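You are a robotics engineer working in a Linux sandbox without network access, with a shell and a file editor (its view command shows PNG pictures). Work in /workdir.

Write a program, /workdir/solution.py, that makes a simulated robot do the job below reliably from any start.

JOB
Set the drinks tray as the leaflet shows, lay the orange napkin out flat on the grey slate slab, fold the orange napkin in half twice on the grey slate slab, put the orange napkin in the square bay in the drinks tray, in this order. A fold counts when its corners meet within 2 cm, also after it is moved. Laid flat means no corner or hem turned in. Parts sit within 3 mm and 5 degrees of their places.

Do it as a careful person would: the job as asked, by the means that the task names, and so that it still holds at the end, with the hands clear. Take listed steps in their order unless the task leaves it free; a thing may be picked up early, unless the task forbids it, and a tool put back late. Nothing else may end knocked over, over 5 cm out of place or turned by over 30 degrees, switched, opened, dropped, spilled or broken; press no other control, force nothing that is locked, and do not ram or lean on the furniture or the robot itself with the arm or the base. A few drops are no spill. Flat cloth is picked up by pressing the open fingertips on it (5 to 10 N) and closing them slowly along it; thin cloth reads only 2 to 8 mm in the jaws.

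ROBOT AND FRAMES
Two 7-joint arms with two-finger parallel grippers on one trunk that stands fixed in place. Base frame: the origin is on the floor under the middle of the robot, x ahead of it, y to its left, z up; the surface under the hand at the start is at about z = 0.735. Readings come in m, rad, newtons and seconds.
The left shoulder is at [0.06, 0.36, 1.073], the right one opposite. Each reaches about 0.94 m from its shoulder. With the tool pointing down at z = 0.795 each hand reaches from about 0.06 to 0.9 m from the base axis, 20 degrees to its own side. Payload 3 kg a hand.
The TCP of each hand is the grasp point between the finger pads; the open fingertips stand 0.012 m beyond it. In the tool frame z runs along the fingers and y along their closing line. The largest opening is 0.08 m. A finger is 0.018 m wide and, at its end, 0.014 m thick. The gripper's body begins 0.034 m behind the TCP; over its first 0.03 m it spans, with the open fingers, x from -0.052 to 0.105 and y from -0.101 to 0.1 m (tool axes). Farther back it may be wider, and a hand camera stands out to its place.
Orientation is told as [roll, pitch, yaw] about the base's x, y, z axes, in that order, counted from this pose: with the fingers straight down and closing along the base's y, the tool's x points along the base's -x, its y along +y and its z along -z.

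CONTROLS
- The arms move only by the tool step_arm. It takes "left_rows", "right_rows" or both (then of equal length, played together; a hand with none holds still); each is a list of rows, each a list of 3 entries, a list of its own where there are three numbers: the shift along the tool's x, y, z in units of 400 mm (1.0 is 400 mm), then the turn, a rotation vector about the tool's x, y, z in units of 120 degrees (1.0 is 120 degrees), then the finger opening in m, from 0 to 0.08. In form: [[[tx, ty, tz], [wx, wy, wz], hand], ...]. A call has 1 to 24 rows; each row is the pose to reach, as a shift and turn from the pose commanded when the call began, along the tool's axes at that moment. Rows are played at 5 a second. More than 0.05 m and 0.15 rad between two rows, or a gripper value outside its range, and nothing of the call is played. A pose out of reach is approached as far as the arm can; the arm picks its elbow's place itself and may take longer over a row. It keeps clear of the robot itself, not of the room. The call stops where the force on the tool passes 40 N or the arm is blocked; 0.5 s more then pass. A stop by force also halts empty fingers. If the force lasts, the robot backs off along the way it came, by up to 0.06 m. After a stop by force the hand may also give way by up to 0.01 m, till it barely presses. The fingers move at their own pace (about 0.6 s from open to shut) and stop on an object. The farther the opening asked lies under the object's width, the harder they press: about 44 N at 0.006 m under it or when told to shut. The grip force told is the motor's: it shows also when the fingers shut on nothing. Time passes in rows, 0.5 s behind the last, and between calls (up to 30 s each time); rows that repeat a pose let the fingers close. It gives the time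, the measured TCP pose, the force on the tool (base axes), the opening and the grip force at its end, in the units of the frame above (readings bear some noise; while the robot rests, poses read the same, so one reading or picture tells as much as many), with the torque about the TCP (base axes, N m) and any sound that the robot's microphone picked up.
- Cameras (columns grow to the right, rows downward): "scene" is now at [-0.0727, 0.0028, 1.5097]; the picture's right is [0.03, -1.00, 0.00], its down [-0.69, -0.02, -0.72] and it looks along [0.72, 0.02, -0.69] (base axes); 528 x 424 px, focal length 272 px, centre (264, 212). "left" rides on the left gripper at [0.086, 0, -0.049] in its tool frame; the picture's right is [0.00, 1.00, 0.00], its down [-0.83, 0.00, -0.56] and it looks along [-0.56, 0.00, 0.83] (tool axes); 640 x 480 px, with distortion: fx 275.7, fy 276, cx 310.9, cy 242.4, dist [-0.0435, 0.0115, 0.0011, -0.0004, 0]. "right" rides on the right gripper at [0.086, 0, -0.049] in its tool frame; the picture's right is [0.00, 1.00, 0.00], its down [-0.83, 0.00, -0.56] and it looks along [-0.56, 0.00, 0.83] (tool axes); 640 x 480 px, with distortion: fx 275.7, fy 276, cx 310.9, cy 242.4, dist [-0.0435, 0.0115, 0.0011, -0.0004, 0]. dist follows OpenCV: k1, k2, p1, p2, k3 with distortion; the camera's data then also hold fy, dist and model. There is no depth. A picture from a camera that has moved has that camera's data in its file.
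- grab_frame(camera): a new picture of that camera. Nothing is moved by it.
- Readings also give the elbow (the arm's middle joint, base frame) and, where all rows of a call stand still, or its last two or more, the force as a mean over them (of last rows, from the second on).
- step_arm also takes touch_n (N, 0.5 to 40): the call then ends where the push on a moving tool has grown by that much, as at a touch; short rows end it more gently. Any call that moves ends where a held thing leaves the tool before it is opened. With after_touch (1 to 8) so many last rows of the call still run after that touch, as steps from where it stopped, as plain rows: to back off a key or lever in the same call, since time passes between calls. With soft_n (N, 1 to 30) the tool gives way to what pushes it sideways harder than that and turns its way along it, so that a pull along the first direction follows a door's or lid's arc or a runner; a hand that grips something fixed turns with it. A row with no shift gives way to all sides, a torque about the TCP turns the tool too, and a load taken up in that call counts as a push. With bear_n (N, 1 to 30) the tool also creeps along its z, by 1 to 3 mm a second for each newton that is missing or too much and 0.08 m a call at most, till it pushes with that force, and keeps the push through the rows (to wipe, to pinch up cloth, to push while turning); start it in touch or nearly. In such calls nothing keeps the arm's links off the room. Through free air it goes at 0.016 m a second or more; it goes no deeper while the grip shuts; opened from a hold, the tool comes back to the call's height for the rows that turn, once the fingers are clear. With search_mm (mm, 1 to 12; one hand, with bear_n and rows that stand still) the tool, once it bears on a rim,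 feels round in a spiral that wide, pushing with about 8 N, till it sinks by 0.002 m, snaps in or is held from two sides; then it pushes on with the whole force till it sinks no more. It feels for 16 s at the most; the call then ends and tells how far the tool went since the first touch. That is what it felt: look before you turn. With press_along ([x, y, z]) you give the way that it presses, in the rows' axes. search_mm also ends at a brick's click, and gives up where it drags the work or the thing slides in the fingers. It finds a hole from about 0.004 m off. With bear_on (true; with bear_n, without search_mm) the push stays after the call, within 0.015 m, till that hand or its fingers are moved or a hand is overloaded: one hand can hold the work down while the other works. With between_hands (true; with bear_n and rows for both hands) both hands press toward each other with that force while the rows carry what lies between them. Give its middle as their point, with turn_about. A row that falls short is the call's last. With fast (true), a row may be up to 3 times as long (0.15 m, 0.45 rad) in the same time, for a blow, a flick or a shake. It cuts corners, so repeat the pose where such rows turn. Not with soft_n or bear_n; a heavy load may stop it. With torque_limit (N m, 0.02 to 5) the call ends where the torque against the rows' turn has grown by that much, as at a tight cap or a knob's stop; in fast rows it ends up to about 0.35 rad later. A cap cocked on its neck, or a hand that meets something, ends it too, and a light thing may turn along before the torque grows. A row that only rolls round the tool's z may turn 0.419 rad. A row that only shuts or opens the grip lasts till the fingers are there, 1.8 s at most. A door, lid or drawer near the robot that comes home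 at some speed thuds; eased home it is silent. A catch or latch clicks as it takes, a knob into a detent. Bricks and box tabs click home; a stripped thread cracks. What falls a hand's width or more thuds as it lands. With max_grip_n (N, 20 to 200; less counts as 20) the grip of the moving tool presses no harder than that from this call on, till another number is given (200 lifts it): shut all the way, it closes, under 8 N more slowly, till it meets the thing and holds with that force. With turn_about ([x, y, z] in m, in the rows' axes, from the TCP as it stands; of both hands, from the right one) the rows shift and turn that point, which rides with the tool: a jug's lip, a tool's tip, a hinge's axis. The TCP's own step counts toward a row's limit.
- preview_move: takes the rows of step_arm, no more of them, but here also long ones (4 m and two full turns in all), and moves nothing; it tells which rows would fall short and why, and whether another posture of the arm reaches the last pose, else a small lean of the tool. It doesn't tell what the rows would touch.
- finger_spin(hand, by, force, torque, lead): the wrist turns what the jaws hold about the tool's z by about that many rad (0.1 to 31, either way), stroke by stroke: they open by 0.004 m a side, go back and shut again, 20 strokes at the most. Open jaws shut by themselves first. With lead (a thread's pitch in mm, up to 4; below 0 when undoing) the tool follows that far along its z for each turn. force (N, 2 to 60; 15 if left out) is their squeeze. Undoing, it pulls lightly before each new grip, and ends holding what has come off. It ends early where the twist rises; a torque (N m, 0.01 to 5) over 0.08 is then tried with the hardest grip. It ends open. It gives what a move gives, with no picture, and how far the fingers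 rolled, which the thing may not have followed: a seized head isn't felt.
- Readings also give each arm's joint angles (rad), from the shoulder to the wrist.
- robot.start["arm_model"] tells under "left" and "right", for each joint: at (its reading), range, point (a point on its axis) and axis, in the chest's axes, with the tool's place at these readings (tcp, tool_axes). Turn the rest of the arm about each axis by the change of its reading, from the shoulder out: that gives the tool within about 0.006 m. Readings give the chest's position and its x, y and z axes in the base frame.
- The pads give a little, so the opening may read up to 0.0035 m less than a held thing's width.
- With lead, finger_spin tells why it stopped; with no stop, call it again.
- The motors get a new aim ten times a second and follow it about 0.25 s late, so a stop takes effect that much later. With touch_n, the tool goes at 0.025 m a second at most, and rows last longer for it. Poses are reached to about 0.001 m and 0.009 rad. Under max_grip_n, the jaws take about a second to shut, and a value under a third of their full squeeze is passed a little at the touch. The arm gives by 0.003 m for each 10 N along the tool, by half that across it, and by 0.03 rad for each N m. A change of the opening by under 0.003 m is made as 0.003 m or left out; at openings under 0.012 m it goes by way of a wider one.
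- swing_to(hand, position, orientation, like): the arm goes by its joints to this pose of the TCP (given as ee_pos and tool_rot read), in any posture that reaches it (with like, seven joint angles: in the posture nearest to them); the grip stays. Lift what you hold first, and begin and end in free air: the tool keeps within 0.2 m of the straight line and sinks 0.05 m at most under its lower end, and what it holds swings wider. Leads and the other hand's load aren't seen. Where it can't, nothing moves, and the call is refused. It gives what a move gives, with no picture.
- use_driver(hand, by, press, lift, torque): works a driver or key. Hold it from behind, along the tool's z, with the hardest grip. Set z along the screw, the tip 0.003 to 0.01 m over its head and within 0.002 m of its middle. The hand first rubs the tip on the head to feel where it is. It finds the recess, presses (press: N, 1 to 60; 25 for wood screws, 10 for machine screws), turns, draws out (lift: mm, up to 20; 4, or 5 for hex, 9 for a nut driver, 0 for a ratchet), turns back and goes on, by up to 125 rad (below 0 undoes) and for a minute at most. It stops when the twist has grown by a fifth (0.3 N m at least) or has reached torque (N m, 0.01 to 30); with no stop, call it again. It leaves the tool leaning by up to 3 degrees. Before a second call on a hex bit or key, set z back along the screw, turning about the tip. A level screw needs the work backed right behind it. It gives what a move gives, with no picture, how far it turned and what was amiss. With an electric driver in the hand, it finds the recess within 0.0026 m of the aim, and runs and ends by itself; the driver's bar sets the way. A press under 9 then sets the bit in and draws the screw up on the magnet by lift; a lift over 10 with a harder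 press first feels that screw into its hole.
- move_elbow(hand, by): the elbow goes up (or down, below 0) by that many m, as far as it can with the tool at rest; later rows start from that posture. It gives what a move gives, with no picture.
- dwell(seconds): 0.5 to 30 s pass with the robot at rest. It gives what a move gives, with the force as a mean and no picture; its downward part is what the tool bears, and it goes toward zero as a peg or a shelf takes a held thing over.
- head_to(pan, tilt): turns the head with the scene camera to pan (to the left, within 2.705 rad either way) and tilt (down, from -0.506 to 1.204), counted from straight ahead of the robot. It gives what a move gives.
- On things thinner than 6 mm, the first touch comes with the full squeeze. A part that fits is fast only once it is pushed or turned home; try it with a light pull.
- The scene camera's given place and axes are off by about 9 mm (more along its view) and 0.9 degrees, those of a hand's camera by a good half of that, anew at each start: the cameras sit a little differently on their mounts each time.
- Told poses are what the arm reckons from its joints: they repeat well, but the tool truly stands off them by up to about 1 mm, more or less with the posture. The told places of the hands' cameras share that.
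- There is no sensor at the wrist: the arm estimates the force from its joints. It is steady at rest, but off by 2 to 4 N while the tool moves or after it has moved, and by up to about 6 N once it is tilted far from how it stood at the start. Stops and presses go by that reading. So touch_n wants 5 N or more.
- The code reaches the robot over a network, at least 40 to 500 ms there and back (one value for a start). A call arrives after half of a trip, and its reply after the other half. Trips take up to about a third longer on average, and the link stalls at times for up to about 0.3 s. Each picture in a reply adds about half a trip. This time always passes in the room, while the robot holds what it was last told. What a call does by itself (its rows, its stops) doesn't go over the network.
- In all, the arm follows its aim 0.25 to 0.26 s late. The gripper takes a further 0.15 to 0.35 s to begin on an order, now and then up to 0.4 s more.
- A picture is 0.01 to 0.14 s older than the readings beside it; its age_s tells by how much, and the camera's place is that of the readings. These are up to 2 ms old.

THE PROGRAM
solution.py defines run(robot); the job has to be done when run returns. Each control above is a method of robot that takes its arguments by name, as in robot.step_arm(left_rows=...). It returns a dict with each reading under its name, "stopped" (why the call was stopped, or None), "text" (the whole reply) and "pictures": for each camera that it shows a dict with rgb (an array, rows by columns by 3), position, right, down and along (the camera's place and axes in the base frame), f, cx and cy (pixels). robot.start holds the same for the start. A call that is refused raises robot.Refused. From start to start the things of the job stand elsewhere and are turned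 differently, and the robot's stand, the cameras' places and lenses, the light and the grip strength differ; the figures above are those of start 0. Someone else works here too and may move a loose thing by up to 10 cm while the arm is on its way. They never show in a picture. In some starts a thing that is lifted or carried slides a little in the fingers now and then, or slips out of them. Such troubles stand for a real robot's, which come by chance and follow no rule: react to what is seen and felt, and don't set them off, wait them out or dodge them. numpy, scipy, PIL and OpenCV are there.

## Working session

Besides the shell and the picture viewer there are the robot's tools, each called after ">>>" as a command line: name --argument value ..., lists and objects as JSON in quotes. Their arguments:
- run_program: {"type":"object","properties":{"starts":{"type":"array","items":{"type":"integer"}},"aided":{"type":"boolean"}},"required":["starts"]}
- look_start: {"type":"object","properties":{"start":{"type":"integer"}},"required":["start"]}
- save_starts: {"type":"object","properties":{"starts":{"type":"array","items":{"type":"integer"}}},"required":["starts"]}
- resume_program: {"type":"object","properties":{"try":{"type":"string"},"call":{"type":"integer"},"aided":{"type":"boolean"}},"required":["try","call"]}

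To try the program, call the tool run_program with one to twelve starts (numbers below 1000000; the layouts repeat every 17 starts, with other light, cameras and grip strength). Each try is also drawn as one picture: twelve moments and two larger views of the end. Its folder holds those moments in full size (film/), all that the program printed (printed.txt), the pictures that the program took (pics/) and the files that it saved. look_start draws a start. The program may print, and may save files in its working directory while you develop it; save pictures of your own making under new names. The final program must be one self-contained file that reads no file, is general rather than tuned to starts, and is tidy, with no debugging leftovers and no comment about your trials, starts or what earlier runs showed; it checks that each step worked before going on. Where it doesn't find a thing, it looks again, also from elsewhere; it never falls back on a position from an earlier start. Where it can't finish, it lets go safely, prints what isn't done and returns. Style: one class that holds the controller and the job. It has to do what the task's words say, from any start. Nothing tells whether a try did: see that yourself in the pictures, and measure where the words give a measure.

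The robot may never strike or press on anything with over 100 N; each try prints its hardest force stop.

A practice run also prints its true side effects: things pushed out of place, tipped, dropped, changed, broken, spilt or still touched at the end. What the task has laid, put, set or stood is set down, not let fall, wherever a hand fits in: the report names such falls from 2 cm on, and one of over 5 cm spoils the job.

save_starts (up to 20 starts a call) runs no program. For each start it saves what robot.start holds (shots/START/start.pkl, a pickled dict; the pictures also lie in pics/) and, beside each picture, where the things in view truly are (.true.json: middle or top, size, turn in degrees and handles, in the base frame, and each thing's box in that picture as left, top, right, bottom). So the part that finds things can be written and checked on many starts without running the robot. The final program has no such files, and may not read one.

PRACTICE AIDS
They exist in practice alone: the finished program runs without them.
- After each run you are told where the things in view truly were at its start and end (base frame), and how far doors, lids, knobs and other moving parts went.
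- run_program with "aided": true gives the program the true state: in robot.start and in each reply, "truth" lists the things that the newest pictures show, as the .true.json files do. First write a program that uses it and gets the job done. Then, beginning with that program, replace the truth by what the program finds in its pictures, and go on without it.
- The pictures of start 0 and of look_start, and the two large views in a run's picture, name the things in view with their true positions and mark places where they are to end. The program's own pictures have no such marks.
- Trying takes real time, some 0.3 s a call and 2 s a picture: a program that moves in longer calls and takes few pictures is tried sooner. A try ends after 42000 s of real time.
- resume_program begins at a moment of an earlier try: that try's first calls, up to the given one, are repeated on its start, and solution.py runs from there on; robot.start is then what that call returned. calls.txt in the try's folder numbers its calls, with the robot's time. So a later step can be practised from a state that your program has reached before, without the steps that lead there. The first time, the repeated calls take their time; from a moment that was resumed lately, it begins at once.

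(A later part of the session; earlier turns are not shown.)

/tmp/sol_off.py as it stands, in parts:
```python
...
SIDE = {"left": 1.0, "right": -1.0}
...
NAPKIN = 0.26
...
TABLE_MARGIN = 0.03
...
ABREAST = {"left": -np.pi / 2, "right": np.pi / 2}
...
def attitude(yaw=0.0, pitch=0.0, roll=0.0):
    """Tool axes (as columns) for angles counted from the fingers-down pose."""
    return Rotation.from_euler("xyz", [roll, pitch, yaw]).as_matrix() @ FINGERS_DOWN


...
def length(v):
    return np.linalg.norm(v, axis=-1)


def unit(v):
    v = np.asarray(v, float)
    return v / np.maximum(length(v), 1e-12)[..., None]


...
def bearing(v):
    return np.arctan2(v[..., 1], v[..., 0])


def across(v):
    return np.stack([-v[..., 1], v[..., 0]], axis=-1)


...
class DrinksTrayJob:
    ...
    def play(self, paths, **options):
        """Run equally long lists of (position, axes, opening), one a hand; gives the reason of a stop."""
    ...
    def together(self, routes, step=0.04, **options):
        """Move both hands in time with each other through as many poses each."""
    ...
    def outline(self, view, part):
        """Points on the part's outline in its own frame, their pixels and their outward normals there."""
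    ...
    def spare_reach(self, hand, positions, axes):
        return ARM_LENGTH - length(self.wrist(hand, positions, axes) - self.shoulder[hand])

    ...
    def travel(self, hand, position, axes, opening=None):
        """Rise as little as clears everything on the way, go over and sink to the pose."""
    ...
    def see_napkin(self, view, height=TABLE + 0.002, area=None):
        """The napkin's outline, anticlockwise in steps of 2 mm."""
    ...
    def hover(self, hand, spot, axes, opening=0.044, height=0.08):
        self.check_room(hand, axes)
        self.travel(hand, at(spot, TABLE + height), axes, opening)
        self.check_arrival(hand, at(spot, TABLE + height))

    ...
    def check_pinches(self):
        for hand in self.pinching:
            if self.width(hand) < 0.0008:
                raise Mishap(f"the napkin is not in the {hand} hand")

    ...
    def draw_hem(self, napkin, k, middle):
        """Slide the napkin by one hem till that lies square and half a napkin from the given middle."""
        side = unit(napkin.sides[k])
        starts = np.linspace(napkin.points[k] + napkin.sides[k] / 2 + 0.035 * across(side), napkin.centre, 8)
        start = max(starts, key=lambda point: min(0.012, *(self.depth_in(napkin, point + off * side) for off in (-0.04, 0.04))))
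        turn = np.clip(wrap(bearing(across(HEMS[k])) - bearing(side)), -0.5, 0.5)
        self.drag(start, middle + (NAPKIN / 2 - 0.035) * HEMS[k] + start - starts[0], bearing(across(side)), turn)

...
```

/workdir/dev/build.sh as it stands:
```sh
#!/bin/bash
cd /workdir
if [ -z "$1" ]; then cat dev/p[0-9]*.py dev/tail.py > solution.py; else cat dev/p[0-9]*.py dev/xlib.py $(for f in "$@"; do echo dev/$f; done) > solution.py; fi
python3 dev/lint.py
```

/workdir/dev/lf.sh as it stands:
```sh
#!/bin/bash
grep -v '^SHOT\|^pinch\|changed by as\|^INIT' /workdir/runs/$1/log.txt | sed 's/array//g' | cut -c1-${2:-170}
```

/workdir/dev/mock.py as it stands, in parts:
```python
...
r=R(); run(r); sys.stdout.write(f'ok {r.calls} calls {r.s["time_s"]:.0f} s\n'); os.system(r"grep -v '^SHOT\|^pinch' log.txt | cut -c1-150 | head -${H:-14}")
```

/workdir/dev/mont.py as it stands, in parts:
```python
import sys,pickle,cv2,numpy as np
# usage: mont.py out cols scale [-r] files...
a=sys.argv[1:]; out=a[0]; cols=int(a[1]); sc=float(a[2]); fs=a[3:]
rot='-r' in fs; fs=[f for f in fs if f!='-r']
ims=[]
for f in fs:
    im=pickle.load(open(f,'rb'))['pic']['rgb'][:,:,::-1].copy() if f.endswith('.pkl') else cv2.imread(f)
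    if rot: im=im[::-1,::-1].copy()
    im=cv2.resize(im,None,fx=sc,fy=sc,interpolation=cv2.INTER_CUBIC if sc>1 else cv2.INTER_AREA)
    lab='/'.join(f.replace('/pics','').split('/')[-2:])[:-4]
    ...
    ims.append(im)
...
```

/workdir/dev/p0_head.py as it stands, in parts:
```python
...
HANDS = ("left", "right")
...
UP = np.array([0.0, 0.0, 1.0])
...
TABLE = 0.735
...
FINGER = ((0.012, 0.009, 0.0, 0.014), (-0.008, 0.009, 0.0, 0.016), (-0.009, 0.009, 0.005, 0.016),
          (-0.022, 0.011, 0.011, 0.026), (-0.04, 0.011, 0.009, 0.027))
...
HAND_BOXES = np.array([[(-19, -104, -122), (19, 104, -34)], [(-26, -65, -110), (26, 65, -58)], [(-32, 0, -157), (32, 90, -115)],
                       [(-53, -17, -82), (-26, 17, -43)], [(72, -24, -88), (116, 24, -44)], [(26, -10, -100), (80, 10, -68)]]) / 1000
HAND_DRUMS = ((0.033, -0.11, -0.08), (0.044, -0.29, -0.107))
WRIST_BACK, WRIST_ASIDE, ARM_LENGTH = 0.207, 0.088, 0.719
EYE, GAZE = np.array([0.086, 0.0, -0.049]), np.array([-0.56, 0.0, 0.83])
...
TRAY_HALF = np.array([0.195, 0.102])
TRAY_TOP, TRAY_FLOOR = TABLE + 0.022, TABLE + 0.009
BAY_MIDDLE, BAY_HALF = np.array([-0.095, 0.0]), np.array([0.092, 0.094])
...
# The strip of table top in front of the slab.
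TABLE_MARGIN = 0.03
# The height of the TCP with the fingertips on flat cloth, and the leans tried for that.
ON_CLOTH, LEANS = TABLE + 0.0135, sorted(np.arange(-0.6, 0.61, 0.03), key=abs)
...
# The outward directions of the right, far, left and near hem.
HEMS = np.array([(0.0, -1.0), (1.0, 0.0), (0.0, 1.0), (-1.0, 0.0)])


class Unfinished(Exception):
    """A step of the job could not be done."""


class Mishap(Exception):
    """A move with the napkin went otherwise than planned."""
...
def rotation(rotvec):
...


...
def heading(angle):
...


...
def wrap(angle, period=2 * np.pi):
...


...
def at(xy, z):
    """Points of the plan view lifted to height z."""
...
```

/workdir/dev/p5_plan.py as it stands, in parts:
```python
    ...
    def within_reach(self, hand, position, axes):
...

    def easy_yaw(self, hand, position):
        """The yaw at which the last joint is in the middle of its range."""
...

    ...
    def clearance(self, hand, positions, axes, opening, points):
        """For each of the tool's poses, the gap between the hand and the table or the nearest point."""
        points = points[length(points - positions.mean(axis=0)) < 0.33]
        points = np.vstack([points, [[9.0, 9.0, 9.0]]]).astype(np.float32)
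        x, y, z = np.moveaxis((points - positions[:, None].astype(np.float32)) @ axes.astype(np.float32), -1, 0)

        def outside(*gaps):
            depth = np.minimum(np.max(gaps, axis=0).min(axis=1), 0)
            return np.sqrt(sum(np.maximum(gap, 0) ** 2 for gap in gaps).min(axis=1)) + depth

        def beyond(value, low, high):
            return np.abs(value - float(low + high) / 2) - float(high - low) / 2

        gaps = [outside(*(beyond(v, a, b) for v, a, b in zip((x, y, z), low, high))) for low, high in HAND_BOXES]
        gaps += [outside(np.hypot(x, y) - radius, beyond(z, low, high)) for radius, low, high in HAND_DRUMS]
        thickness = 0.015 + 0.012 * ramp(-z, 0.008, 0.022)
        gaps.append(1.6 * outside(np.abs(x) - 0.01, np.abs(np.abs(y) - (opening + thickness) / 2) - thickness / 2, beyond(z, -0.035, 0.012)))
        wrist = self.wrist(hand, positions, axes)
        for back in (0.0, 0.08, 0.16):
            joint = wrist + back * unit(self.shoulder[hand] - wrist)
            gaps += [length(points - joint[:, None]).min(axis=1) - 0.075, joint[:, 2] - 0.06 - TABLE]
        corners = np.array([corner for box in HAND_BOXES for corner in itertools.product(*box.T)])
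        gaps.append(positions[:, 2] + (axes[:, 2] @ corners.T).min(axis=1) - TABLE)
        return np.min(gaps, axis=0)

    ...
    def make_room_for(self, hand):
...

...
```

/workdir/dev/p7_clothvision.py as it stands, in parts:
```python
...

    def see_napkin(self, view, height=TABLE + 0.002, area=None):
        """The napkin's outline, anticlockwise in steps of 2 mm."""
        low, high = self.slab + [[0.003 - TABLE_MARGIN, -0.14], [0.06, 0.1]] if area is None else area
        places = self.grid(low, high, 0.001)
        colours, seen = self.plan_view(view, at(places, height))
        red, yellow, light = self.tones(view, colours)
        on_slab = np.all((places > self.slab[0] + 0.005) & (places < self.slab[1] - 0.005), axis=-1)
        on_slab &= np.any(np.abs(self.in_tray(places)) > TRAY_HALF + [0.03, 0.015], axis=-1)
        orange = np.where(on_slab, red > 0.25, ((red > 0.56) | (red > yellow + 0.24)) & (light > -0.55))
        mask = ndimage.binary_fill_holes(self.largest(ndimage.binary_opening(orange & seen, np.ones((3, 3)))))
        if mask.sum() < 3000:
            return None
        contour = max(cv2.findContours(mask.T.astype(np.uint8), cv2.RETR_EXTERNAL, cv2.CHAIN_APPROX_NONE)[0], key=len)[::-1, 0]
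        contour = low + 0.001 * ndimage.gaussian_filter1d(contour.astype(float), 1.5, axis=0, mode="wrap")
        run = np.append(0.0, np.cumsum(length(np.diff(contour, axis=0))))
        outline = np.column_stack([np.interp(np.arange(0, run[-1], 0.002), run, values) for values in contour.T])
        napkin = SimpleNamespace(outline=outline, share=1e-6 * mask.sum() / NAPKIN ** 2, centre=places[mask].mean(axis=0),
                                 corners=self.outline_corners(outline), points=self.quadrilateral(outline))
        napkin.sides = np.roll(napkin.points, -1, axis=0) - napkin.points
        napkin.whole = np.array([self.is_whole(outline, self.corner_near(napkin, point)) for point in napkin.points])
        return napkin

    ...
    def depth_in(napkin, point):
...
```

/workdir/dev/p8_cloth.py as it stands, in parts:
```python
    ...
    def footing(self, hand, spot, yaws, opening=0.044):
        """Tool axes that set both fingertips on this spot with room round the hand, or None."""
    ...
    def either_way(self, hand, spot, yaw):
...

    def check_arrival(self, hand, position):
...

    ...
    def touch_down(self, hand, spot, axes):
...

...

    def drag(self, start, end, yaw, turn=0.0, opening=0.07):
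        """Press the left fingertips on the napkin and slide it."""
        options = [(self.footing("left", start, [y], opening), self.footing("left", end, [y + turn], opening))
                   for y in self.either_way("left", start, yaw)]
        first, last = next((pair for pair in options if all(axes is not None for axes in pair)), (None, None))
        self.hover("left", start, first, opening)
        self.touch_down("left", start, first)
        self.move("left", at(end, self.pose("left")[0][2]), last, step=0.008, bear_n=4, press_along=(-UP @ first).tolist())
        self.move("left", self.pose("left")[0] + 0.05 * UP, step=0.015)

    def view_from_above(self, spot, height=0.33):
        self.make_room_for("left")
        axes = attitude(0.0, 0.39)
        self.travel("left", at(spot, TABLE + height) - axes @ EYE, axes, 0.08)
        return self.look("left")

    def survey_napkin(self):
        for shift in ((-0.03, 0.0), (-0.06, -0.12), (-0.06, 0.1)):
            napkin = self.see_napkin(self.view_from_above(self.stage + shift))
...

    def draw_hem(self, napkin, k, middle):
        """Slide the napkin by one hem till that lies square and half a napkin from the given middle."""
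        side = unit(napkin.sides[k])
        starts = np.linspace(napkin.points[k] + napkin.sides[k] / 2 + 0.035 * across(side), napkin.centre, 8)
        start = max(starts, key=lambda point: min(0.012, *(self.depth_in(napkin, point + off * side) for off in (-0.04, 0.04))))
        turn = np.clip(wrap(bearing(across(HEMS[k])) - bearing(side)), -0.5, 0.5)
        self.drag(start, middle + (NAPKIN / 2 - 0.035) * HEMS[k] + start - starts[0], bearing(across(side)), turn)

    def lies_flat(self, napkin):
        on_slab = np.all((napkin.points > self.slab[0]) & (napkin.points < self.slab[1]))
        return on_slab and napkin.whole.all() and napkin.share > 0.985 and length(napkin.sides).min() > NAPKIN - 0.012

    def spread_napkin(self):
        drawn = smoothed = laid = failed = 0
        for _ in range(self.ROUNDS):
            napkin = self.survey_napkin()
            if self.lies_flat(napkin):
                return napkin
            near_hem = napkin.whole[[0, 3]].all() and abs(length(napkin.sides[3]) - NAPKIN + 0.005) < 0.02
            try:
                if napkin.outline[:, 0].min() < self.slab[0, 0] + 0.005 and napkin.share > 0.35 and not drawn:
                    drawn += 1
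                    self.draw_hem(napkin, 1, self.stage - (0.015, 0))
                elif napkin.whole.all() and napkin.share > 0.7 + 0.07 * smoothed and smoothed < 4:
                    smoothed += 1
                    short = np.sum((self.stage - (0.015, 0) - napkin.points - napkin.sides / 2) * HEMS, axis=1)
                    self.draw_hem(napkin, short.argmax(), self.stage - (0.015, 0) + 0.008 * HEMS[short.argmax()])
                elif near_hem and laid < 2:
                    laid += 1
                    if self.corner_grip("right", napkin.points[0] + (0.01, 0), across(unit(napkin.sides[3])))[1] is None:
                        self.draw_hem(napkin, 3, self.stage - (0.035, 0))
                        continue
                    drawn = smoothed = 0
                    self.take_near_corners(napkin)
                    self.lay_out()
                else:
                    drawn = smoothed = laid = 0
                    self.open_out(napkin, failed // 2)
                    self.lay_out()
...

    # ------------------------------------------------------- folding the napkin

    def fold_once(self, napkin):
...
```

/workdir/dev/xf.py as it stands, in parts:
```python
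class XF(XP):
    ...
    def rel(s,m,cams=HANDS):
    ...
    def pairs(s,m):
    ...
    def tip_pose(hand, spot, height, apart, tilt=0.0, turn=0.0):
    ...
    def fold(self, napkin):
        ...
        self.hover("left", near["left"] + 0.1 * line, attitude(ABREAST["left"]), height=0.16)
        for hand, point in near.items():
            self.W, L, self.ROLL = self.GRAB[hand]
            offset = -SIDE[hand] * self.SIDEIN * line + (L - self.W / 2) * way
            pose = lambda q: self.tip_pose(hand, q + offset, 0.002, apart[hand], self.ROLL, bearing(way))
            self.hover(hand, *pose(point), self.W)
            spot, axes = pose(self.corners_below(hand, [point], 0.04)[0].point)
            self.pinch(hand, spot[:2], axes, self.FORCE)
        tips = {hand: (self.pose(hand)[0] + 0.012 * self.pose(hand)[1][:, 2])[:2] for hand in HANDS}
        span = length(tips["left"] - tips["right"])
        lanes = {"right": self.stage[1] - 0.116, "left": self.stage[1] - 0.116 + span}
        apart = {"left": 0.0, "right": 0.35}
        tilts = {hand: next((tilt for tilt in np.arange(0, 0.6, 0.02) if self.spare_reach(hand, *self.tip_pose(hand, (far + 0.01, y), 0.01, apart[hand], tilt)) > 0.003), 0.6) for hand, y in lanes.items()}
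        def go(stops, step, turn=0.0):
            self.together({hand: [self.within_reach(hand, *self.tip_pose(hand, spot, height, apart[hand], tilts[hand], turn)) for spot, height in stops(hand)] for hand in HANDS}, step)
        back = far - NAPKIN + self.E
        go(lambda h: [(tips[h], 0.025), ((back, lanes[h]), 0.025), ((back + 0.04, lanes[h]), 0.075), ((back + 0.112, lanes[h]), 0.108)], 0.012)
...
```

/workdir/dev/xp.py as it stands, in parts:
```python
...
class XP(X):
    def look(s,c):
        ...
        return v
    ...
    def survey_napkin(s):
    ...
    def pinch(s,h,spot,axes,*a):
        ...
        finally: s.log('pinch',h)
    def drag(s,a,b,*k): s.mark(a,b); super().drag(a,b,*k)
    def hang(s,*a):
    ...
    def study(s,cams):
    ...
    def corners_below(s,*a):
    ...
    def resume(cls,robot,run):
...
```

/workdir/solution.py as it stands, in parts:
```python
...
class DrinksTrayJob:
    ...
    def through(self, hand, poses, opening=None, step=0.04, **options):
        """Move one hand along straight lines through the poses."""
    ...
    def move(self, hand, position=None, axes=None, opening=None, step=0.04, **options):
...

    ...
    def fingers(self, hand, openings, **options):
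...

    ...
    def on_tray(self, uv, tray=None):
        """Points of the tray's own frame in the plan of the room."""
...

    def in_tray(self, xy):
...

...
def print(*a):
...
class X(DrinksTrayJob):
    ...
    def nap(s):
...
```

```bash
cd /workdir
dev/lf.sh 024_start3 200 | head -20; cat dev/old_xf_face.py | head -60; grep -h INIT runs/020*/log.txt runs/019*/log.txt
```

```text
NAP 0.94 [1 1 1 0] [245 253 249 258]
NAP 1.01 [1 1 1 1] [254 257 260 260]
FLAT 587.1
NAP 0.91 [1 1 1 1] [229 254 236 261]
C out [[490, 455, -4], [505, 198, -19], [743, 202, 4], [752, 457, 1]] top 9 open 0.93 gaps [239 255 258 262 358 358]
  !left [  0.3   0.4 157.1] 611.9 39.8 [0.4441, 0.5005, 0.8982] [1.304, -0.065, -1.816] [4.0, 1.1, 0.2] 0.0694 0.0  ['left hand out of reach, approached as far as the arm can: row 3 (row 3: joint 5, 7
  !right [  -9.9 -109.8  290.3] 617.7 43.0 [0.4341, 0.0428, 1.0314] [-1.086, -0.29, 1.733] [-1.9, -1.1, -0.5] 0.0701 0.1  ['right hand out of reach, approached as far as the arm can: row 1 (row 1: the
  !left [ -9.7  48.9 154.4] 618.7 43.7 [0.4441, 0.499, 0.8955] [1.298, -0.075, -1.813] [2.3, -0.4, -0.1] 0.0694 0.0  ['left hand out of reach, approached as far as the arm can: row 1 (row 1: joint 5, 
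  !right [ -19.9 -159.7  290.3] 618.7 43.7 [0.4341, 0.0429, 1.0314] [-1.086, -0.29, 1.733] [-2.0, -1.2, -0.4] 0.0701 0.0  ['left hand out of reach, approached as far as the arm can: row 1 (row 1: join
  !left [-48.9  48.9 151.8] 622.0 45.9 [0.4459, 0.499, 0.8929] [1.298, -0.075, -1.813] [2.7, 0.9, -0.3] 0.0694 0.2  ['left hand out of reach, approached as far as the arm can: row 1 (row 1: joint 5, 7
  !right [ -60.9 -159.8  290.3] 622.0 45.9 [0.4341, 0.0428, 1.0314] [-1.086, -0.29, 1.733] [-1.9, -1.3, -0.3] 0.0701 0.0  ['left hand out of reach, approached as far as the arm can: row 1 (row 1: join
CRASH ll last):
  File "solution.py", line 1711, in run
    try: f(robot)
         ~^^^^^^^
  File "solution.py", line 1768, in run
    s.fold(n); n=s.survey_napkin(); s.pairs(1)
    ~~~~~~^^^
  File "solution.py", line 1747, in fold
    self.take_overhang(lanes, apart)
class XF(XP):
    OVER,SIDEIN,E,WIPE,LOW,TILT=0.022,0.011,0.024,0.035,0.009,1.3
    def rel(s,m,cams=HANDS):
        s.study(cams); C=s.corners()
        for h in s.pinching:
            p,a=s.pose(h); R=(C-p-0.012*a[:,2])@a*[1,SIDE[h],-1]*1e3
            print('REL',m,h,round(s.width(h)*1e3,1),'out,fwd,up',[r.round().astype(int).tolist() for r in R if length(r)<70])
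    @staticmethod
    def edge_pose(hand, spot, height, tilt, apart, turn=0.0):
        axes = rotation(turn * UP) @ rotation([0.0, -tilt, 0.0]) @ attitude(ABREAST[hand], -apart)
        return at(spot, TABLE + height) - 0.012 * axes[:, 2], axes
    def take_overhang(self, lanes, apart):
        edge = self.slab[0, 0] - TABLE_MARGIN
        for hand, y in lanes.items():
            self.travel(hand, *self.edge_pose(hand, (edge - 0.055, y + SIDE[hand] * 0.05), 0.003, self.TILT, apart[hand]), 0.07)
        self.together({hand: [self.edge_pose(hand, (edge - 0.045, y), 0.003, self.TILT, apart[hand])] for hand, y in lanes.items()})
        poses = {hand: self.edge_pose(hand, (edge - 0.004, y), 0.003, self.TILT, apart[hand]) for hand, y in lanes.items()}
        self.together({hand: [pose] for hand, pose in poses.items()}, 0.008)
        for hand in lanes: self.check_arrival(hand, poses[hand][0]); print('J',hand,self.state[hand+'_joint angles'])
        self.study(list(lanes))
        self.play({hand: [(*pose, w) for w in (0.05, 0.035, 0.02, 0.01, 0, 0, 0)] for hand, pose in poses.items()}, max_grip_n=20)
        self.play({hand: [(*pose, 0)] for hand, pose in poses.items()})
        self.pinching |= set(lanes)
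        self.rel('grip',list(lanes)[:1])
        self.check_pinches()
    def fold(self, napkin):
        edge = self.slab[0, 0] - TABLE_MARGIN
        width = length(napkin.sides[[1, 3]]).mean()
        self.draw_hem(napkin, 3, np.array([edge - self.OVER + NAPKIN / 2, self.stage[1] + (width - NAPKIN) / 2]))
        napkin = self.survey_napkin(); self.pairs('out')
        ends = napkin.outline[np.abs(napkin.outline[:, 0] - edge - 0.012) < 0.004, 1]
        lanes = {"left": ends.max() - self.SIDEIN, "right": ends.min() + self.SIDEIN}
        apart = {"left": 0.25, "right": 0.3}
        self.take_overhang(lanes, apart)
        far = self.slab[0, 0] + 0.008 + NAPKIN / 2
        tilts = {hand: next((tilt for tilt in np.arange(0, 0.6, 0.02) if self.spare_reach(hand, *self.edge_pose(hand, (far, y), 0.01, tilt, apart[hand])) > 0.003), 0.6) for hand, y in lanes.items()}
        def go(stops, step, turn=0.0):
            self.together({hand: [self.edge_pose(hand, spot, height, max(tilt, tilts[hand]), apart[hand], turn) for spot, height, tilt in stops(hand)] for hand in HANDS}, step)
        back = far - NAPKIN + self.OVER - 0.004
        go(lambda h: [((back, lanes[h]), 0.02, 0.8), ((back + 0.045, lanes[h]), 0.07, 0.4), ((back + 0.112, lanes[h]), 0.104, 0)], 0.012)
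        goals = {hand: self.corners_below(hand, [np.array([far, lanes[hand] + SIDE[hand] * self.SIDEIN])], 0.05)[0].point for hand in HANDS}
        print('GOALS',[(g-min(self.corners()[:,:2],key=lambda c:length(c-g))).round(4)*1e3 for g in goals.values()],goals,tilts)
        line = unit(goals["left"] - goals["right"]); way = -across(line)
        ends = {hand: goals[hand] - SIDE[hand] * self.SIDEIN * line - self.E * way for hand in HANDS}
        go(lambda h: [(ends[h], self.LOW, 0)], 0.008, bearing(way))
        self.rel('down',['right'])
        self.play({hand: [(*self.pose(hand), 0.016)] * 3 for hand in HANDS}); self.pinching.clear()
        go(lambda h: [(ends[h] + k * self.WIPE * way, height + 0.022 * tilts[h], 0) for k, height in ((0, self.LOW), (1, self.LOW), (1, 0.06))], 0.008, bearing(way))
    def pairs(s,m):
        C=s.corners(); print('C',m,np.round((C-[0,0,TABLE])*1e3).astype(int).tolist(),'top',round((s.nap()['top_z']-TABLE)*1e3),'open',s.nap()['lies_open'],'gaps',np.sort(np.round(length(C[:,None]-C[None])[np.triu_indices(4,1)]*1e3).astype(int)))
INIT [0.54   0.1467 0.898  0.4787] [0.719  0.3127] 1943.3
INIT [0.542  0.1465 0.898  0.4785] [0.72   0.3452] 764.4
INIT [0.54   0.1445 0.898  0.4765] [0.719 0.327] 1433.7
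INIT [0.54   0.1458 0.898  0.4778] [0.719  0.3487] 1465.5
INIT [0.542  0.1966 0.9    0.5266] [0.721  0.3885] 3104.4
INIT [0.542  0.0468 0.898  0.3768] [0.72   0.2302] 2282.8
INIT [0.54   0.0967 0.898  0.4287] [0.719  0.2627] 1780.6
INIT [0.542  0.1457 0.898  0.4757] [0.72   0.3494] 2904.0
INIT [0.542 0.149 0.896 0.477] [0.719  0.3438] 496.0
INIT [0.54   0.1447 0.898  0.4767] [0.719 0.317] 372.6
INIT [0.542  0.0451 0.898  0.3771] [0.72   0.2306] 436.2
INIT [0.54   0.1461 0.898  0.4781] [0.719  0.3276] 416.1
INIT [0.542  0.1972 0.898  0.5272] [0.72   0.3889] 610.1
```

```bash
cd /workdir && python3 - <<'E'
s=open('dev/xf.py').read()
a=s.index('    def fold(self'); b=s.index('        tips = {hand:')
head=s[:a]; body=s[b:]
new='''    OVER,SCOOP=0.014,0.65
    def pinch_hem(self, napkin):
        near = {"right": napkin.points[0], "left": napkin.points[3]}
        line = unit(near["left"] - near["right"]); way = -across(line)
        apart = {"left": 0.0, "right": next(a for a in np.arange(0, 1, 0.02) if self.spare_reach("right", *self.tip_pose("right", near["right"] + self.SIDEIN * line, 0.002, a)) > 0.005)}
        self.hover("left", near["left"] + 0.1 * line, attitude(ABREAST["left"]), height=0.16)
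        for hand, point in near.items():
            offset = -SIDE[hand] * self.SIDEIN * line + 0.001 * way
            pose = lambda q: self.tip_pose(hand, q + offset, 0.002, apart[hand], 0.01, bearing(way))
            self.hover(hand, *pose(point))
            spot, axes = pose(self.corners_below(hand, [point], 0.04)[0].point)
            self.pinch(hand, spot[:2], axes, self.FORCE)
    def scoop(self, lanes, apart):
        edge = self.slab[0, 0] - TABLE_MARGIN - 0.001
        def pose(hand, x, height, opening=0.08, aside=0.0):
            return self.tip_pose(hand, (edge + x + opening / 2 * np.cos(self.SCOOP), lanes[hand] + SIDE[hand] * aside),
                                 height + opening / 2 * np.sin(self.SCOOP), apart[hand], self.SCOOP)
        for hand in lanes:
            self.travel(hand, *pose(hand, -0.04, 0.06, aside=0.05), 0.08)
        self.together({hand: [pose(hand, -0.04, 0.04), pose(hand, -0.04, -0.024)] for hand in lanes}, 0.02)
        self.together({hand: [pose(hand, -0.003, -0.024)] for hand in lanes}, 0.008)
        self.pinching |= set(lanes); self.rel('under',['left'])
        self.together({hand: [pose(hand, -0.003, 0.003)] for hand in lanes}, 0.005)
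        self.rel('risen',['left'])
        openings = np.arange(0.08, -0.001, -0.004).clip(0)
        self.play({hand: [(*pose(hand, -0.002, 0.004, w), max(w - 0.004, 0)) for w in openings] for hand in lanes}, max_grip_n=20)
        self.play({hand: [(*pose(hand, -0.002, 0.004, 0), 0)] for hand in lanes})
        self.rel('shut',list(lanes))
        self.check_pinches()
    def fold2(self, napkin):
        edge = self.slab[0, 0] - TABLE_MARGIN - 0.001
        width = length(napkin.sides[[1, 3]]).mean()
        self.draw_hem(napkin, 3, np.array([edge - self.OVER + NAPKIN / 2, self.stage[1] + (width - NAPKIN) / 2]))
        napkin = self.survey_napkin(); self.pairs('out')
        ends = napkin.outline[np.abs(napkin.outline[:, 0] - edge - 0.012) < 0.004, 1]
        self.scoop({"left": ends.max() - self.SIDEIN, "right": ends.min() + self.SIDEIN}, {"left": 0.0, "right": 0.35})
        self.carry_over()
    def carry_over(self):
        far = self.slab[0, 0] + 0.008 + NAPKIN / 2
'''
open('dev/xf.py','w').write(head+new+body)
E
cat > dev/x14b.py <<'E'
@guarded
def run(robot):
    s=XF.resume(robot,'019_start3')
    n=s.see_napkin(s.look('left')); s.LOW=0.01; s.E=0.02
    s.fold2(n); n=s.survey_napkin(); s.pairs(2)
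E
dev/build.sh xp.py xf.py x14b.py; SEE=1 FLAT=1 python3 dev/mock.py runs/026_start3/009top.pkl runs/024_start3/003top.pkl | tail -3; grep -c CRASH /tmp/mock/log.txt; ls runs/024_start3
```

```text
UNUSED {'fold_once', 'spread_napkin', 'fold_again', 'rays', 'stow'}
REL down left 2.0 out,fwd,up []
REL down right 2.0 out,fwd,up []
ok 24 calls 101 s
0
001top.pkl
002top.pkl
003top.pkl
calls.txt
film
film.png
log.txt
pics
printed.txt
solution.py
state.pk
```

>>> resume_program --try "026_start3" --call 297 --aided true

```text
start 3: the program ran to its end; ended at 759 s after 35 calls; force stops 0; side effects: none; picture: runs/032_start3/film.png
truly, at the start (base frame, m): walnut drinks tray middle [0.796, -0.043, 0.746], turned -87.0 degrees; walnut wine decanter middle [0.932, -0.327, 0.799], turned 167.0 degrees; amber glass stopper middle [0.736, -0.292, 0.754], turned -81.0 degrees; green liqueur glass middle [0.637, 0.107, 0.762], turned -52.0 degrees; green liqueur glass middle [0.574, -0.005, 0.762], turned -92.0 degrees; green liqueur glass middle [0.61, -0.161, 0.762], turned 88.0 degrees; green liqueur glass middle [0.629, -0.069, 0.762], turned -168.0 degrees; green liqueur glass middle [0.54, -0.11, 0.762], turned 18.0 degrees; green liqueur glass middle [0.652, -0.307, 0.762], turned -118.0 degrees; yellow olive pot middle [0.819, -0.303, 0.759], turned 5.0 degrees; yellow pot lid middle [0.563, -0.26, 0.75], turned -92.0 degrees; orange napkin middle [0.712, 0.366, 0.751], its own corners [[0.708, 0.426, 0.736], [0.778, 0.365, 0.736], [0.714, 0.301, 0.736], [0.622, 0.434, 0.736]], 33% lying open; grey slate slab top [0.72, 0.313, 0.735], turned 0.0 degrees; square bay in the drinks tray top [0.791, 0.052, 0.743], turned -87.0 degrees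; brass acorn cap middle [0.785, 0.515, 0.747], turned -90.0 degrees; green roof middle [0.645, 0.597, 0.759], turned -90.0 degrees
truly, at the end (base frame, m): walnut drinks tray middle [0.797, -0.043, 0.746], turned -86.0 degrees; walnut wine decanter middle [0.844, -0.076, 0.807], turned 160.0 degrees; amber glass stopper middle [0.845, -0.076, 0.875], turned -51.0 degrees; green liqueur glass middle [0.742, -0.21, 0.77], turned -29.0 degrees; green liqueur glass middle [0.87, -0.202, 0.77], turned -69.0 degrees; green liqueur glass middle [0.804, -0.149, 0.77], turned 60.0 degrees; green liqueur glass middle [0.738, -0.154, 0.77], turned -160.0 degrees; green liqueur glass middle [0.806, -0.206, 0.77], turned 3.0 degrees; green liqueur glass middle [0.868, -0.146, 0.77], turned -98.0 degrees; yellow olive pot middle [0.749, -0.082, 0.767], turned -3.0 degrees; yellow pot lid middle [0.749, -0.083, 0.799], turned -145.0 degrees; orange napkin middle [0.623, 0.261, 0.74], its own corners [[0.688, 0.316, 0.74], [0.682, 0.325, 0.748], [0.68, 0.32, 0.736], [0.685, 0.318, 0.745]], 25% lying open; grey slate slab top [0.72, 0.313, 0.735], turned 0.0 degrees; square bay in the drinks tray top [0.791, 0.052, 0.743], turned -86.0 degrees; brass acorn cap middle [0.785, 0.515, 0.747], turned -90.0 degrees; brass acorn cap middle [0.84, 0.515, 0.747], turned -90.0 degrees
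```

```bash
cd /workdir && R=runs/032_start3; dev/lf.sh 032_start3 260; python3 dev/mont.py v/a.png 4 0.55 $(ls $R/*.pkl | tail -n +2)
```

```text
NAP 0.48 [1 1 1 1] [245 123 243 127]
C out [[494, 324, -2], [758, 318, 16], [755, 318, 1], [493, 325, -4]] top 16 open 0.49 gaps [  2  15 261 262 265 266]
REL under left 79.7 out,fwd,up [[10, -36, 25], [11, -38, 24]]
REL under right 79.5 out,fwd,up []
REL risen left 79.7 out,fwd,up [[9, -35, 17], [10, -37, 18]]
REL risen right 79.5 out,fwd,up []
REL shut left 3.4 out,fwd,up [[9, 2, 17], [10, -1, 18]]
REL shut right 2.6 out,fwd,up []
REL apex left 2.2 out,fwd,up [[9, 1, 17], [10, 0, 18]]
REL apex right 2.2 out,fwd,up []
C apex [[551, 326, 125], [677, 319, 16], [675, 320, 1], [550, 327, 126]] top 126 open 0.28 gaps [  2  15 167 168 175 177]
REL down left 2.2 out,fwd,up [[9, 0, 16], [19, 22, 6], [18, 20, -9], [10, 0, 18]]
REL down right 2.2 out,fwd,up []
REL open left 20.3 out,fwd,up [[9, 9, 20], [20, 21, 7], [17, 20, -9], [12, 7, 21]]
REL open right 20.2 out,fwd,up []
NAP 0.27 [1 1 1 1] [130 129 127 135]
C 2 [[688, 316, 5], [682, 325, 13], [680, 320, 1], [685, 318, 10]] top 21 open 0.25 gaps [ 6  8 10 10 13 13]
```

View /workdir/v/a.png

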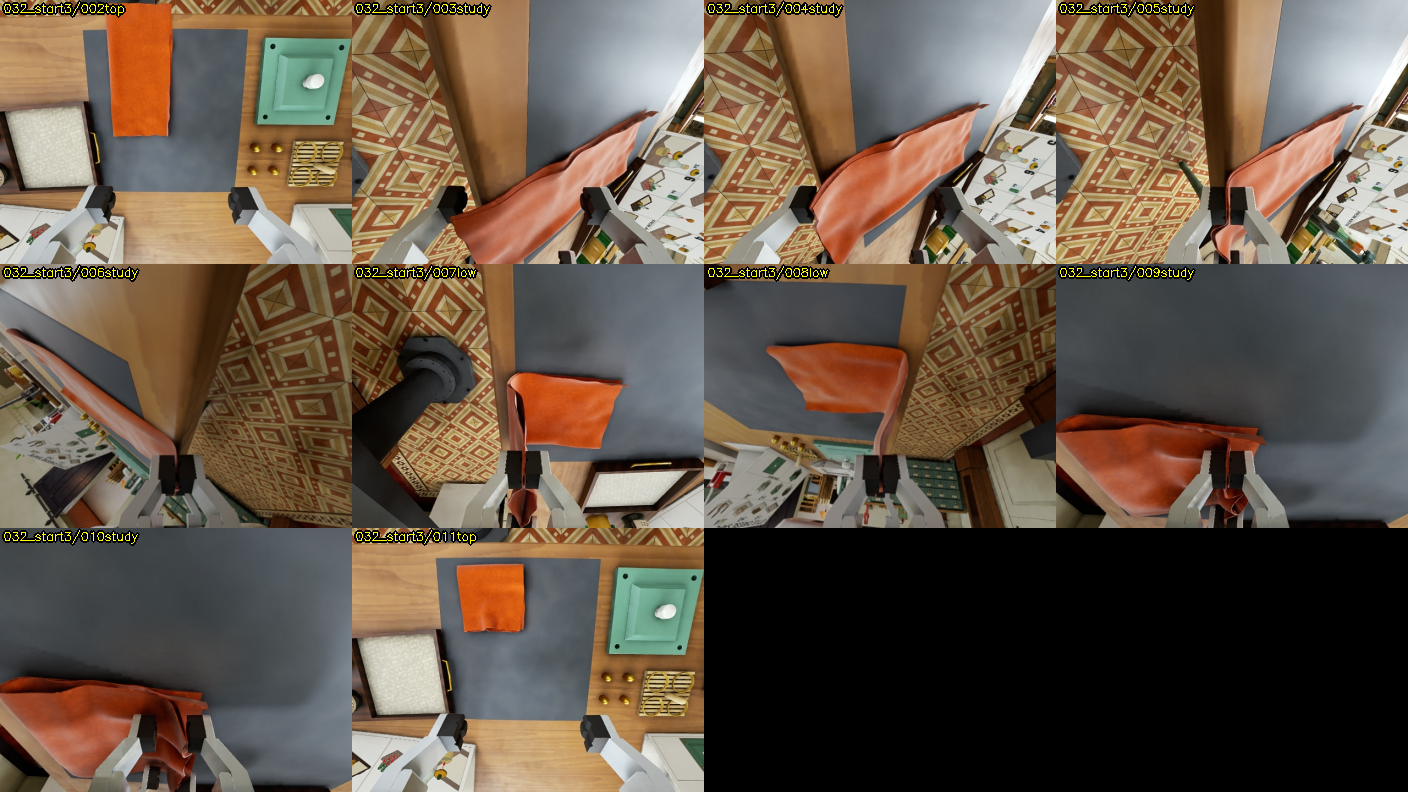

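```bash
cd /workdir
cp dev/xf.py dev/old_xf_scoop.py
python3 - <<'E'
s=open('dev/p8_cloth.py').read()
s=s[:s.index('\n    # ------------------------------------------------------- folding the napkin')]
a=s.index('    def drag('); b=s.index('    def view_from_above')
s=s[:a]+'''    def drag(self, start, end, yaw, turn=0.0, opening=0.07):
        """Press the left fingertips on the napkin, and slide and turn it."""
        easy = self.easy_yaw("left", at(start, TABLE))
        yaw = easy - turn / 2 + wrap(yaw - easy + turn / 2, np.pi)
        shares = np.linspace(0, 1, 2 + int(abs(turn) / 0.8))
        spots = start + shares[:, None] * (end - start)
        for first in self.either_way("left", start, yaw) if abs(turn) < 0.8 else [yaw]:
            route = [self.footing("left", spot, [first + share * turn], opening) for spot, share in zip(spots, shares)]
            if all(axes is not None for axes in route):
                break
        else:
            raise Mishap("the left hand has no room to slide the napkin")
        self.hover("left", start, route[0], opening)
        self.touch_down("left", start, route[0])
        self.through("left", list(zip(at(spots, self.pose("left")[0][2]), route)), step=0.008, bear_n=4, press_along=(-UP @ route[0]).tolist())
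        self.move("left", self.pose("left")[0] + 0.05 * UP, step=0.015)

'''+s[b:]
a=s.index('    def draw_hem('); b=s.index('    def lies_flat')
s=s[:a]+'''    def draw_hem(self, napkin, k, goal):
        """Slide the napkin by one hem till that lies square with its middle at the goal."""
        side = unit(napkin.sides[k])
        starts = np.linspace(napkin.points[k] + napkin.sides[k] / 2 + 0.035 * across(side), napkin.centre, 8)
        start = max(starts, key=lambda point: min(0.012, *(self.depth_in(napkin, point + off * side) for off in (-0.04, 0.04))))
        turn = np.clip(wrap(bearing(across(HEMS[k])) - bearing(side)), -0.5, 0.5)
        self.drag(start, goal - 0.035 * HEMS[k] + start - starts[0], bearing(across(side)), turn)

'''+s[b:]
s=s.replace("self.draw_hem(napkin, 1, self.stage - (0.015, 0))","self.draw_hem(napkin, 1, goals[1])")
s=s.replace("""                    short = np.sum((self.stage - (0.015, 0) - napkin.points - napkin.sides / 2) * HEMS, axis=1)
                    self.draw_hem(napkin, short.argmax(), self.stage - (0.015, 0) + 0.008 * HEMS[short.argmax()])""",
"""                    k = np.sum((goals - napkin.points - napkin.sides / 2) * HEMS, axis=1).argmax()
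                    self.draw_hem(napkin, k, goals[k] + 0.008 * HEMS[k])""")
s=s.replace("self.draw_hem(napkin, 3, self.stage - (0.035, 0))","self.draw_hem(napkin, 3, goals[3] + 0.02 * HEMS[3])")
s=s.replace("""        drawn = smoothed = laid = failed = 0
        for _ in""","""        goals = self.stage - (0.015, 0) + NAPKIN / 2 * HEMS
        drawn = smoothed = laid = failed = 0
        for _ in""")
s=s.replace("self.slab[0, 0] - TABLE_MARGIN","self.edge")
open('dev/p8_cloth.py','w').write(s)
s=open('dev/p7_clothvision.py').read()
s=s.replace('''    @staticmethod
    def largest''','''    @property
    def edge(self):
        """How far ahead the table begins."""
        return self.slab[0, 0] - TABLE_MARGIN

    @staticmethod
    def largest''')
s=s.replace("""        on_slab = np.all((places > self.slab[0] + 0.005) & (places < self.slab[1] - 0.005), axis=-1)
        on_slab &= np.any(np.abs(self.in_tray(places)) > TRAY_HALF + [0.03, 0.015], axis=-1)
        orange = np.where(on_slab,""","""        plain = np.all((places > self.slab[0] + 0.005) & (places < self.slab[1] - 0.005), axis=-1)
        plain &= np.any(np.abs(self.in_tray(places)) > TRAY_HALF + [0.03, 0.015], axis=-1)
        plain |= self.in_bay(places, 0.005)
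        orange = np.where(plain,""")
s=s.replace('''    def see_napkin(''','''    def in_bay(self, points, margin=0.0):
        return np.all(np.abs(self.in_tray(points) - BAY_MIDDLE) < BAY_HALF - margin, axis=-1)

    def see_napkin(''')
open('dev/p7_clothvision.py','w').write(s)
s=open('dev/p0_head.py').read()
s=s.replace("TABLE_MARGIN = 0.03\n","TABLE_MARGIN = 0.031\n")
s=s.replace('''(-1.0, 0.0)])
''','''(-1.0, 0.0)])
# How far a hem is slid out over the table's edge, and the tilt at which a finger gets under it there.
OVERHANG, SCOOP_TILT = 0.014, 0.65
# How far the hands lean apart when they fold, and how far from its corners they take the hem.
APART, INSET = {"left": 0.0, "right": 0.35}, 0.013
''')
open('dev/p0_head.py','w').write(s)
E
cat > dev/p9_fold.py <<'E'

    # ------------------------------------------- folding and stowing the napkin

    @staticmethod
    def tip_pose(hand, spot, height, tilt, apart=0.0, turn=0.0):
        """The pose with the fingertips here, the jaws closing fore and aft, and the fingers tilted to point ahead."""
        axes = rotation(turn * UP) @ rotation([0.0, -tilt, 0.0]) @ attitude(ABREAST[hand], -apart)
        return at(spot, TABLE + height) - FINGER[0][0] * axes[:, 2], axes

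    def folding_pose(self, hand, spot, height, turn):
        """As upright and as near to this height as the reach and the table allow."""
        for tilt in np.arange(0.0, 0.8, 0.02):
            position, axes = self.tip_pose(hand, spot, height + 0.015 * tilt, tilt, APART[hand], turn)
            position[2] = max(position[2], TABLE + 0.005 - np.min(HAND_CORNERS @ axes[2]))
            if self.spare_reach(hand, position, axes) > 0.003:
                break
        return self.within_reach(hand, position, axes)

    def slide_out(self, napkin, lane):
        """Draw the near hem out over the table's edge; gives its two corners."""
        self.draw_hem(napkin, 3, np.array([self.edge - OVERHANG, lane]))
        depths, napkin = length(napkin.sides[[0, 2]]), self.survey_napkin()
        ends = napkin.outline[np.abs(napkin.outline[:, 0] - self.edge - 0.012) < 0.004, 1]
        hems = napkin.points[[1, 2], 0] - depths
        self.note(hems)
        if len(ends) < 4 or np.abs(hems - self.edge + OVERHANG).max() > 0.012:
            raise Mishap("the napkin's hem does not lie along the table's edge")
        hems = (hems + self.edge - OVERHANG) / 2
        return {"right": np.array([hems[0], ends.min()]), "left": np.array([hems[1], ends.max()])}

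    def scoop(self, lanes, apart):
        """Raise a finger of each hand under the overhanging hem and close the other one on it, which takes all layers."""
        def pose(hand, back, height, opening=0.08, aside=0.0):
            spot = self.edge - back + opening / 2 * np.cos(SCOOP_TILT), lanes[hand] + SIDE[hand] * aside
            return self.tip_pose(hand, spot, height + opening / 2 * np.sin(SCOOP_TILT), SCOOP_TILT, apart[hand])

        for hand in lanes:
            self.travel(hand, *pose(hand, 0.04, 0.06, aside=0.05), 0.08)
        for stops, step in ((((0.04, 0.04), (0.04, -0.024)), 0.02), (((0.002, -0.024), (0.002, -0.024), (0.002, 0.003)), 0.006)):
            self.together({hand: [pose(hand, *stop) for stop in stops] for hand in lanes}, step)
            for hand in lanes:
                self.check_arrival(hand, pose(hand, *stops[-1])[0])
        self.play({hand: [(*pose(hand, 0.002, 0.004, w), max(w - 0.004, 0.0)) for w in np.linspace(0.08, 0.0, 21)] for hand in lanes}, max_grip_n=20)
        self.play({hand: [(*pose(hand, 0.002, 0.004, 0.0), 0.0)] for hand in lanes})
        self.pinching |= set(lanes)
        self.rel('shut')
        self.check_pinches()

    def fold(self, napkin):
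        """Take the near corners over to the far ones."""
        corners = self.slide_out(napkin, self.stage[1] + (length(napkin.sides[3]) - NAPKIN) / 2)
        lanes = {hand: corners[hand][1] - SIDE[hand] * INSET for hand in HANDS}
        spare = {hand: self.edge - corners[hand][0] + 0.009 for hand in HANDS}
        self.scoop(lanes, APART)

        def go(spots, stops, step, turn=0.0):
            routes = {hand: [self.folding_pose(hand, spot + ahead * heading(turn), height, turn) for ahead, height in stops]
                      for hand, spot in spots.items()}
            self.together(routes, step)
            self.check_pinches()
            for hand in self.pinching:
                self.check_arrival(hand, routes[hand][-1][0])

        far, shift = self.slab[0, 0] + 0.006 + NAPKIN / 2, self.stage[1] - NAPKIN / 2 - corners["right"][1]
        spots = {hand: np.array([far - spare[hand], lanes[hand] + shift]) for hand in HANDS}
        go(spots, ((0.04 - NAPKIN, 0.025), (-NAPKIN, 0.025), (0.04 - NAPKIN, 0.075), (0.112 - NAPKIN, 0.105)), 0.012)
        goals = {hand: self.corners_below(hand, [spots[hand] + (spare[hand], SIDE[hand] * INSET)], 0.05)[0].point for hand in HANDS}
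        self.rel('apex', [])
        line = unit(goals["left"] - goals["right"])
        spots = {hand: goals[hand] - SIDE[hand] * INSET * line + spare[hand] * across(line) for hand in HANDS}
        go(spots, ((0.0, 0.009),), 0.008, bearing(-across(line)))
        self.rel('down')
        self.play({hand: [(*self.pose(hand), 0.02)] * 3 for hand in HANDS})
        self.pinching.clear()
        go(spots, ((0.02, 0.01), (0.04, 0.011), (0.03, 0.06)), 0.008, bearing(-across(line)))
        return self.check_folded(self.survey_napkin(), NAPKIN / 2, length(napkin.sides[3]))

    def check_folded(self, napkin, depth, width):
        return napkin

    def turn_napkin(self, napkin, turn, goal):
        """Press on the folded napkin's middle, turn it, and slide it to lie square at the goal."""
        place = np.array([goal[0], self.stage[1]])
        for _ in range(4):
            middle, askew = napkin.points.mean(axis=0), bearing(across(napkin.sides[3] - napkin.sides[1]) + napkin.sides[0] - napkin.sides[2])
            if not turn and abs(askew) < 0.15 and length(middle - goal) < 0.02:
                return napkin
            self.drag(middle, place, askew + np.pi / 2 * (length(napkin.sides[0]) > 0.2), turn - askew, 0.08)
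            napkin, place, turn = self.survey_napkin(), goal, 0.0
        raise Mishap("the napkin does not follow the fingers")

    def stow(self, napkin):
        """Take the folded napkin by its four hems, near the corners, and lay it in the bay."""
        bay = self.on_tray(BAY_MIDDLE)
        hand, turn = "left" if bay[1] > self.tray[1] else "right", wrap(self.tray[2] + np.pi / 2, np.pi)
        corners = self.slide_out(napkin, napkin.centre[1])
        lane = corners["right"][1] + 0.045
        self.make_room_for(hand)
        self.scoop({hand: lane}, {hand: 0.0})
        middle = bay + (lane - (corners["left"][1] + corners["right"][1]) / 2) * across(heading(turn))

        def over_bay(ahead, height, tilt=SCOOP_TILT):
            return self.within_reach(hand, *self.tip_pose(hand, middle + ahead * heading(turn), height, tilt, 0.0, turn))

        for route, step in (([self.tip_pose(hand, (self.edge + 0.06, lane), 0.14, SCOOP_TILT)], 0.012),
                            ([self.tip_pose(hand, (self.edge + 0.07, middle[1]), 0.15, SCOOP_TILT), over_bay(0.05, 0.155), over_bay(0.075, 0.14)], 0.02),
                            ([over_bay(0.04, 0.112), over_bay(-0.005, 0.075), over_bay(-0.046, 0.027, 0.5)], 0.01)):
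            self.through(hand, route, step=step)
            self.rel('stow', ['scene', hand])
            self.check_pinches()
            self.check_arrival(hand, route[-1][0])
        self.fingers(hand, [0.02] * 3)
        self.pinching.clear()
        self.through(hand, [over_bay(-0.086, 0.067, 0.5)], step=0.008)
        self.check_folded(self.survey_bay(hand), NAPKIN / 2, NAPKIN / 2)

    def survey_bay(self, hand):
        bay, axes = self.on_tray(BAY_MIDDLE), attitude(0.0, 0.2)
        self.travel(hand, *self.within_reach(hand, at(bay - (0.06, 0.0), TABLE + 0.24) - axes @ EYE, axes), 0.08)
        napkin = self.see_napkin(self.look(hand), TRAY_FLOOR + 0.005, (bay - 0.14, bay + 0.14))
        if not napkin or not self.in_bay(napkin.outline, -0.004).all():
            raise Mishap("the napkin does not lie within the bay")
        return napkin
E
python3 - <<'E'
s=open('/workdir/dev/p5_plan.py').read()
s=s.replace("""        corners = np.array([corner for box in HAND_BOXES for corner in itertools.product(*box.T)])
""","").replace("axes[:, 2] @ corners.T","axes[:, 2] @ HAND_CORNERS.T")
open('/workdir/dev/p5_plan.py','w').write(s)
s=open('/workdir/dev/p0_head.py').read()
s=s.replace("HAND_DRUMS =","HAND_CORNERS = np.array([corner for box in HAND_BOXES for corner in itertools.product(*box.T)])\nHAND_DRUMS =",1)
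open('/workdir/dev/p0_head.py','w').write(s)
E
cat > dev/xf.py <<'E'
class XF(XP):
    def rel(s,m,cams=None):
        s.study(sorted(s.pinching)[:1] if cams is None else cams); C=s.corners()
        for h in sorted(s.pinching):
            p,a=s.pose(h); R=(C-p-0.012*a[:,2])@a*[1,SIDE[h],-1]*1e3
            print('REL',m,h,round(s.width(h)*1e3,1),[r.round().astype(int).tolist() for r in R if length(r)<70])
    def pairs(s,m):
        C=s.corners(); print('C',m,np.round((C-[0,0,TABLE])*1e3).astype(int).tolist(),'top',round((s.nap()['top_z']-TABLE)*1e3),'open',s.nap()['lies_open'],'gaps',np.sort(np.round(length(C[:,None]-C[None])[np.triu_indices(4,1)]*1e3).astype(int)))
    def note(s,h): print('HEMS',h,s.edge-OVERHANG)
    def survey_napkin(s): n=super().survey_napkin(); s.pairs(s.n); return n
    def survey_bay(s,h):
        s.tag='bay'
        try: n=super().survey_bay(h); print(f'NAP {n.share:.2f}',n.whole.astype(int),np.round(length(n.sides)*1e3).astype(int)); return n
        finally: s.pairs('bay')
E
cat > dev/x13.py <<'E'
@guarded
def run(robot):
    s=XF.resume(robot,'019_start3')
    n=s.spread_napkin(); print('FLAT',s.state['time_s'])
    n=s.fold(n)
    n=s.fold(s.turn_napkin(n,np.pi/2,np.array([s.slab[0,0]+0.15,s.stage[1]-NAPKIN/4])))
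    s.stow(s.turn_napkin(n,np.pi,np.array([s.slab[0,0]+0.09,s.stage[1]])))
E
dev/build.sh xp.py xf.py x13.py; cp solution.py /tmp/keep.py; sed -i 's/raise Mishap("the napkin.s hem does not lie.*/ends=np.array([0.2,0.33])/; s/raise Mishap("the napkin does not follow.*/return napkin/' solution.py; H=0 SEE=1 FLAT=1 python3 dev/mock.py runs/026_start3/009top.pkl runs/024_start3/003top.pkl | tail -3; tail -4 /tmp/mock/log.txt; cp /tmp/keep.py solution.py
```

```text
UNUSED {'rays'}
ok 94 calls 349 s
  File "/workdir/solution.py", line 1666, in survey_bay
    raise Mishap("the napkin does not lie within the bay")
Mishap: the napkin does not lie within the bay
cut: write error: Broken pipe
```

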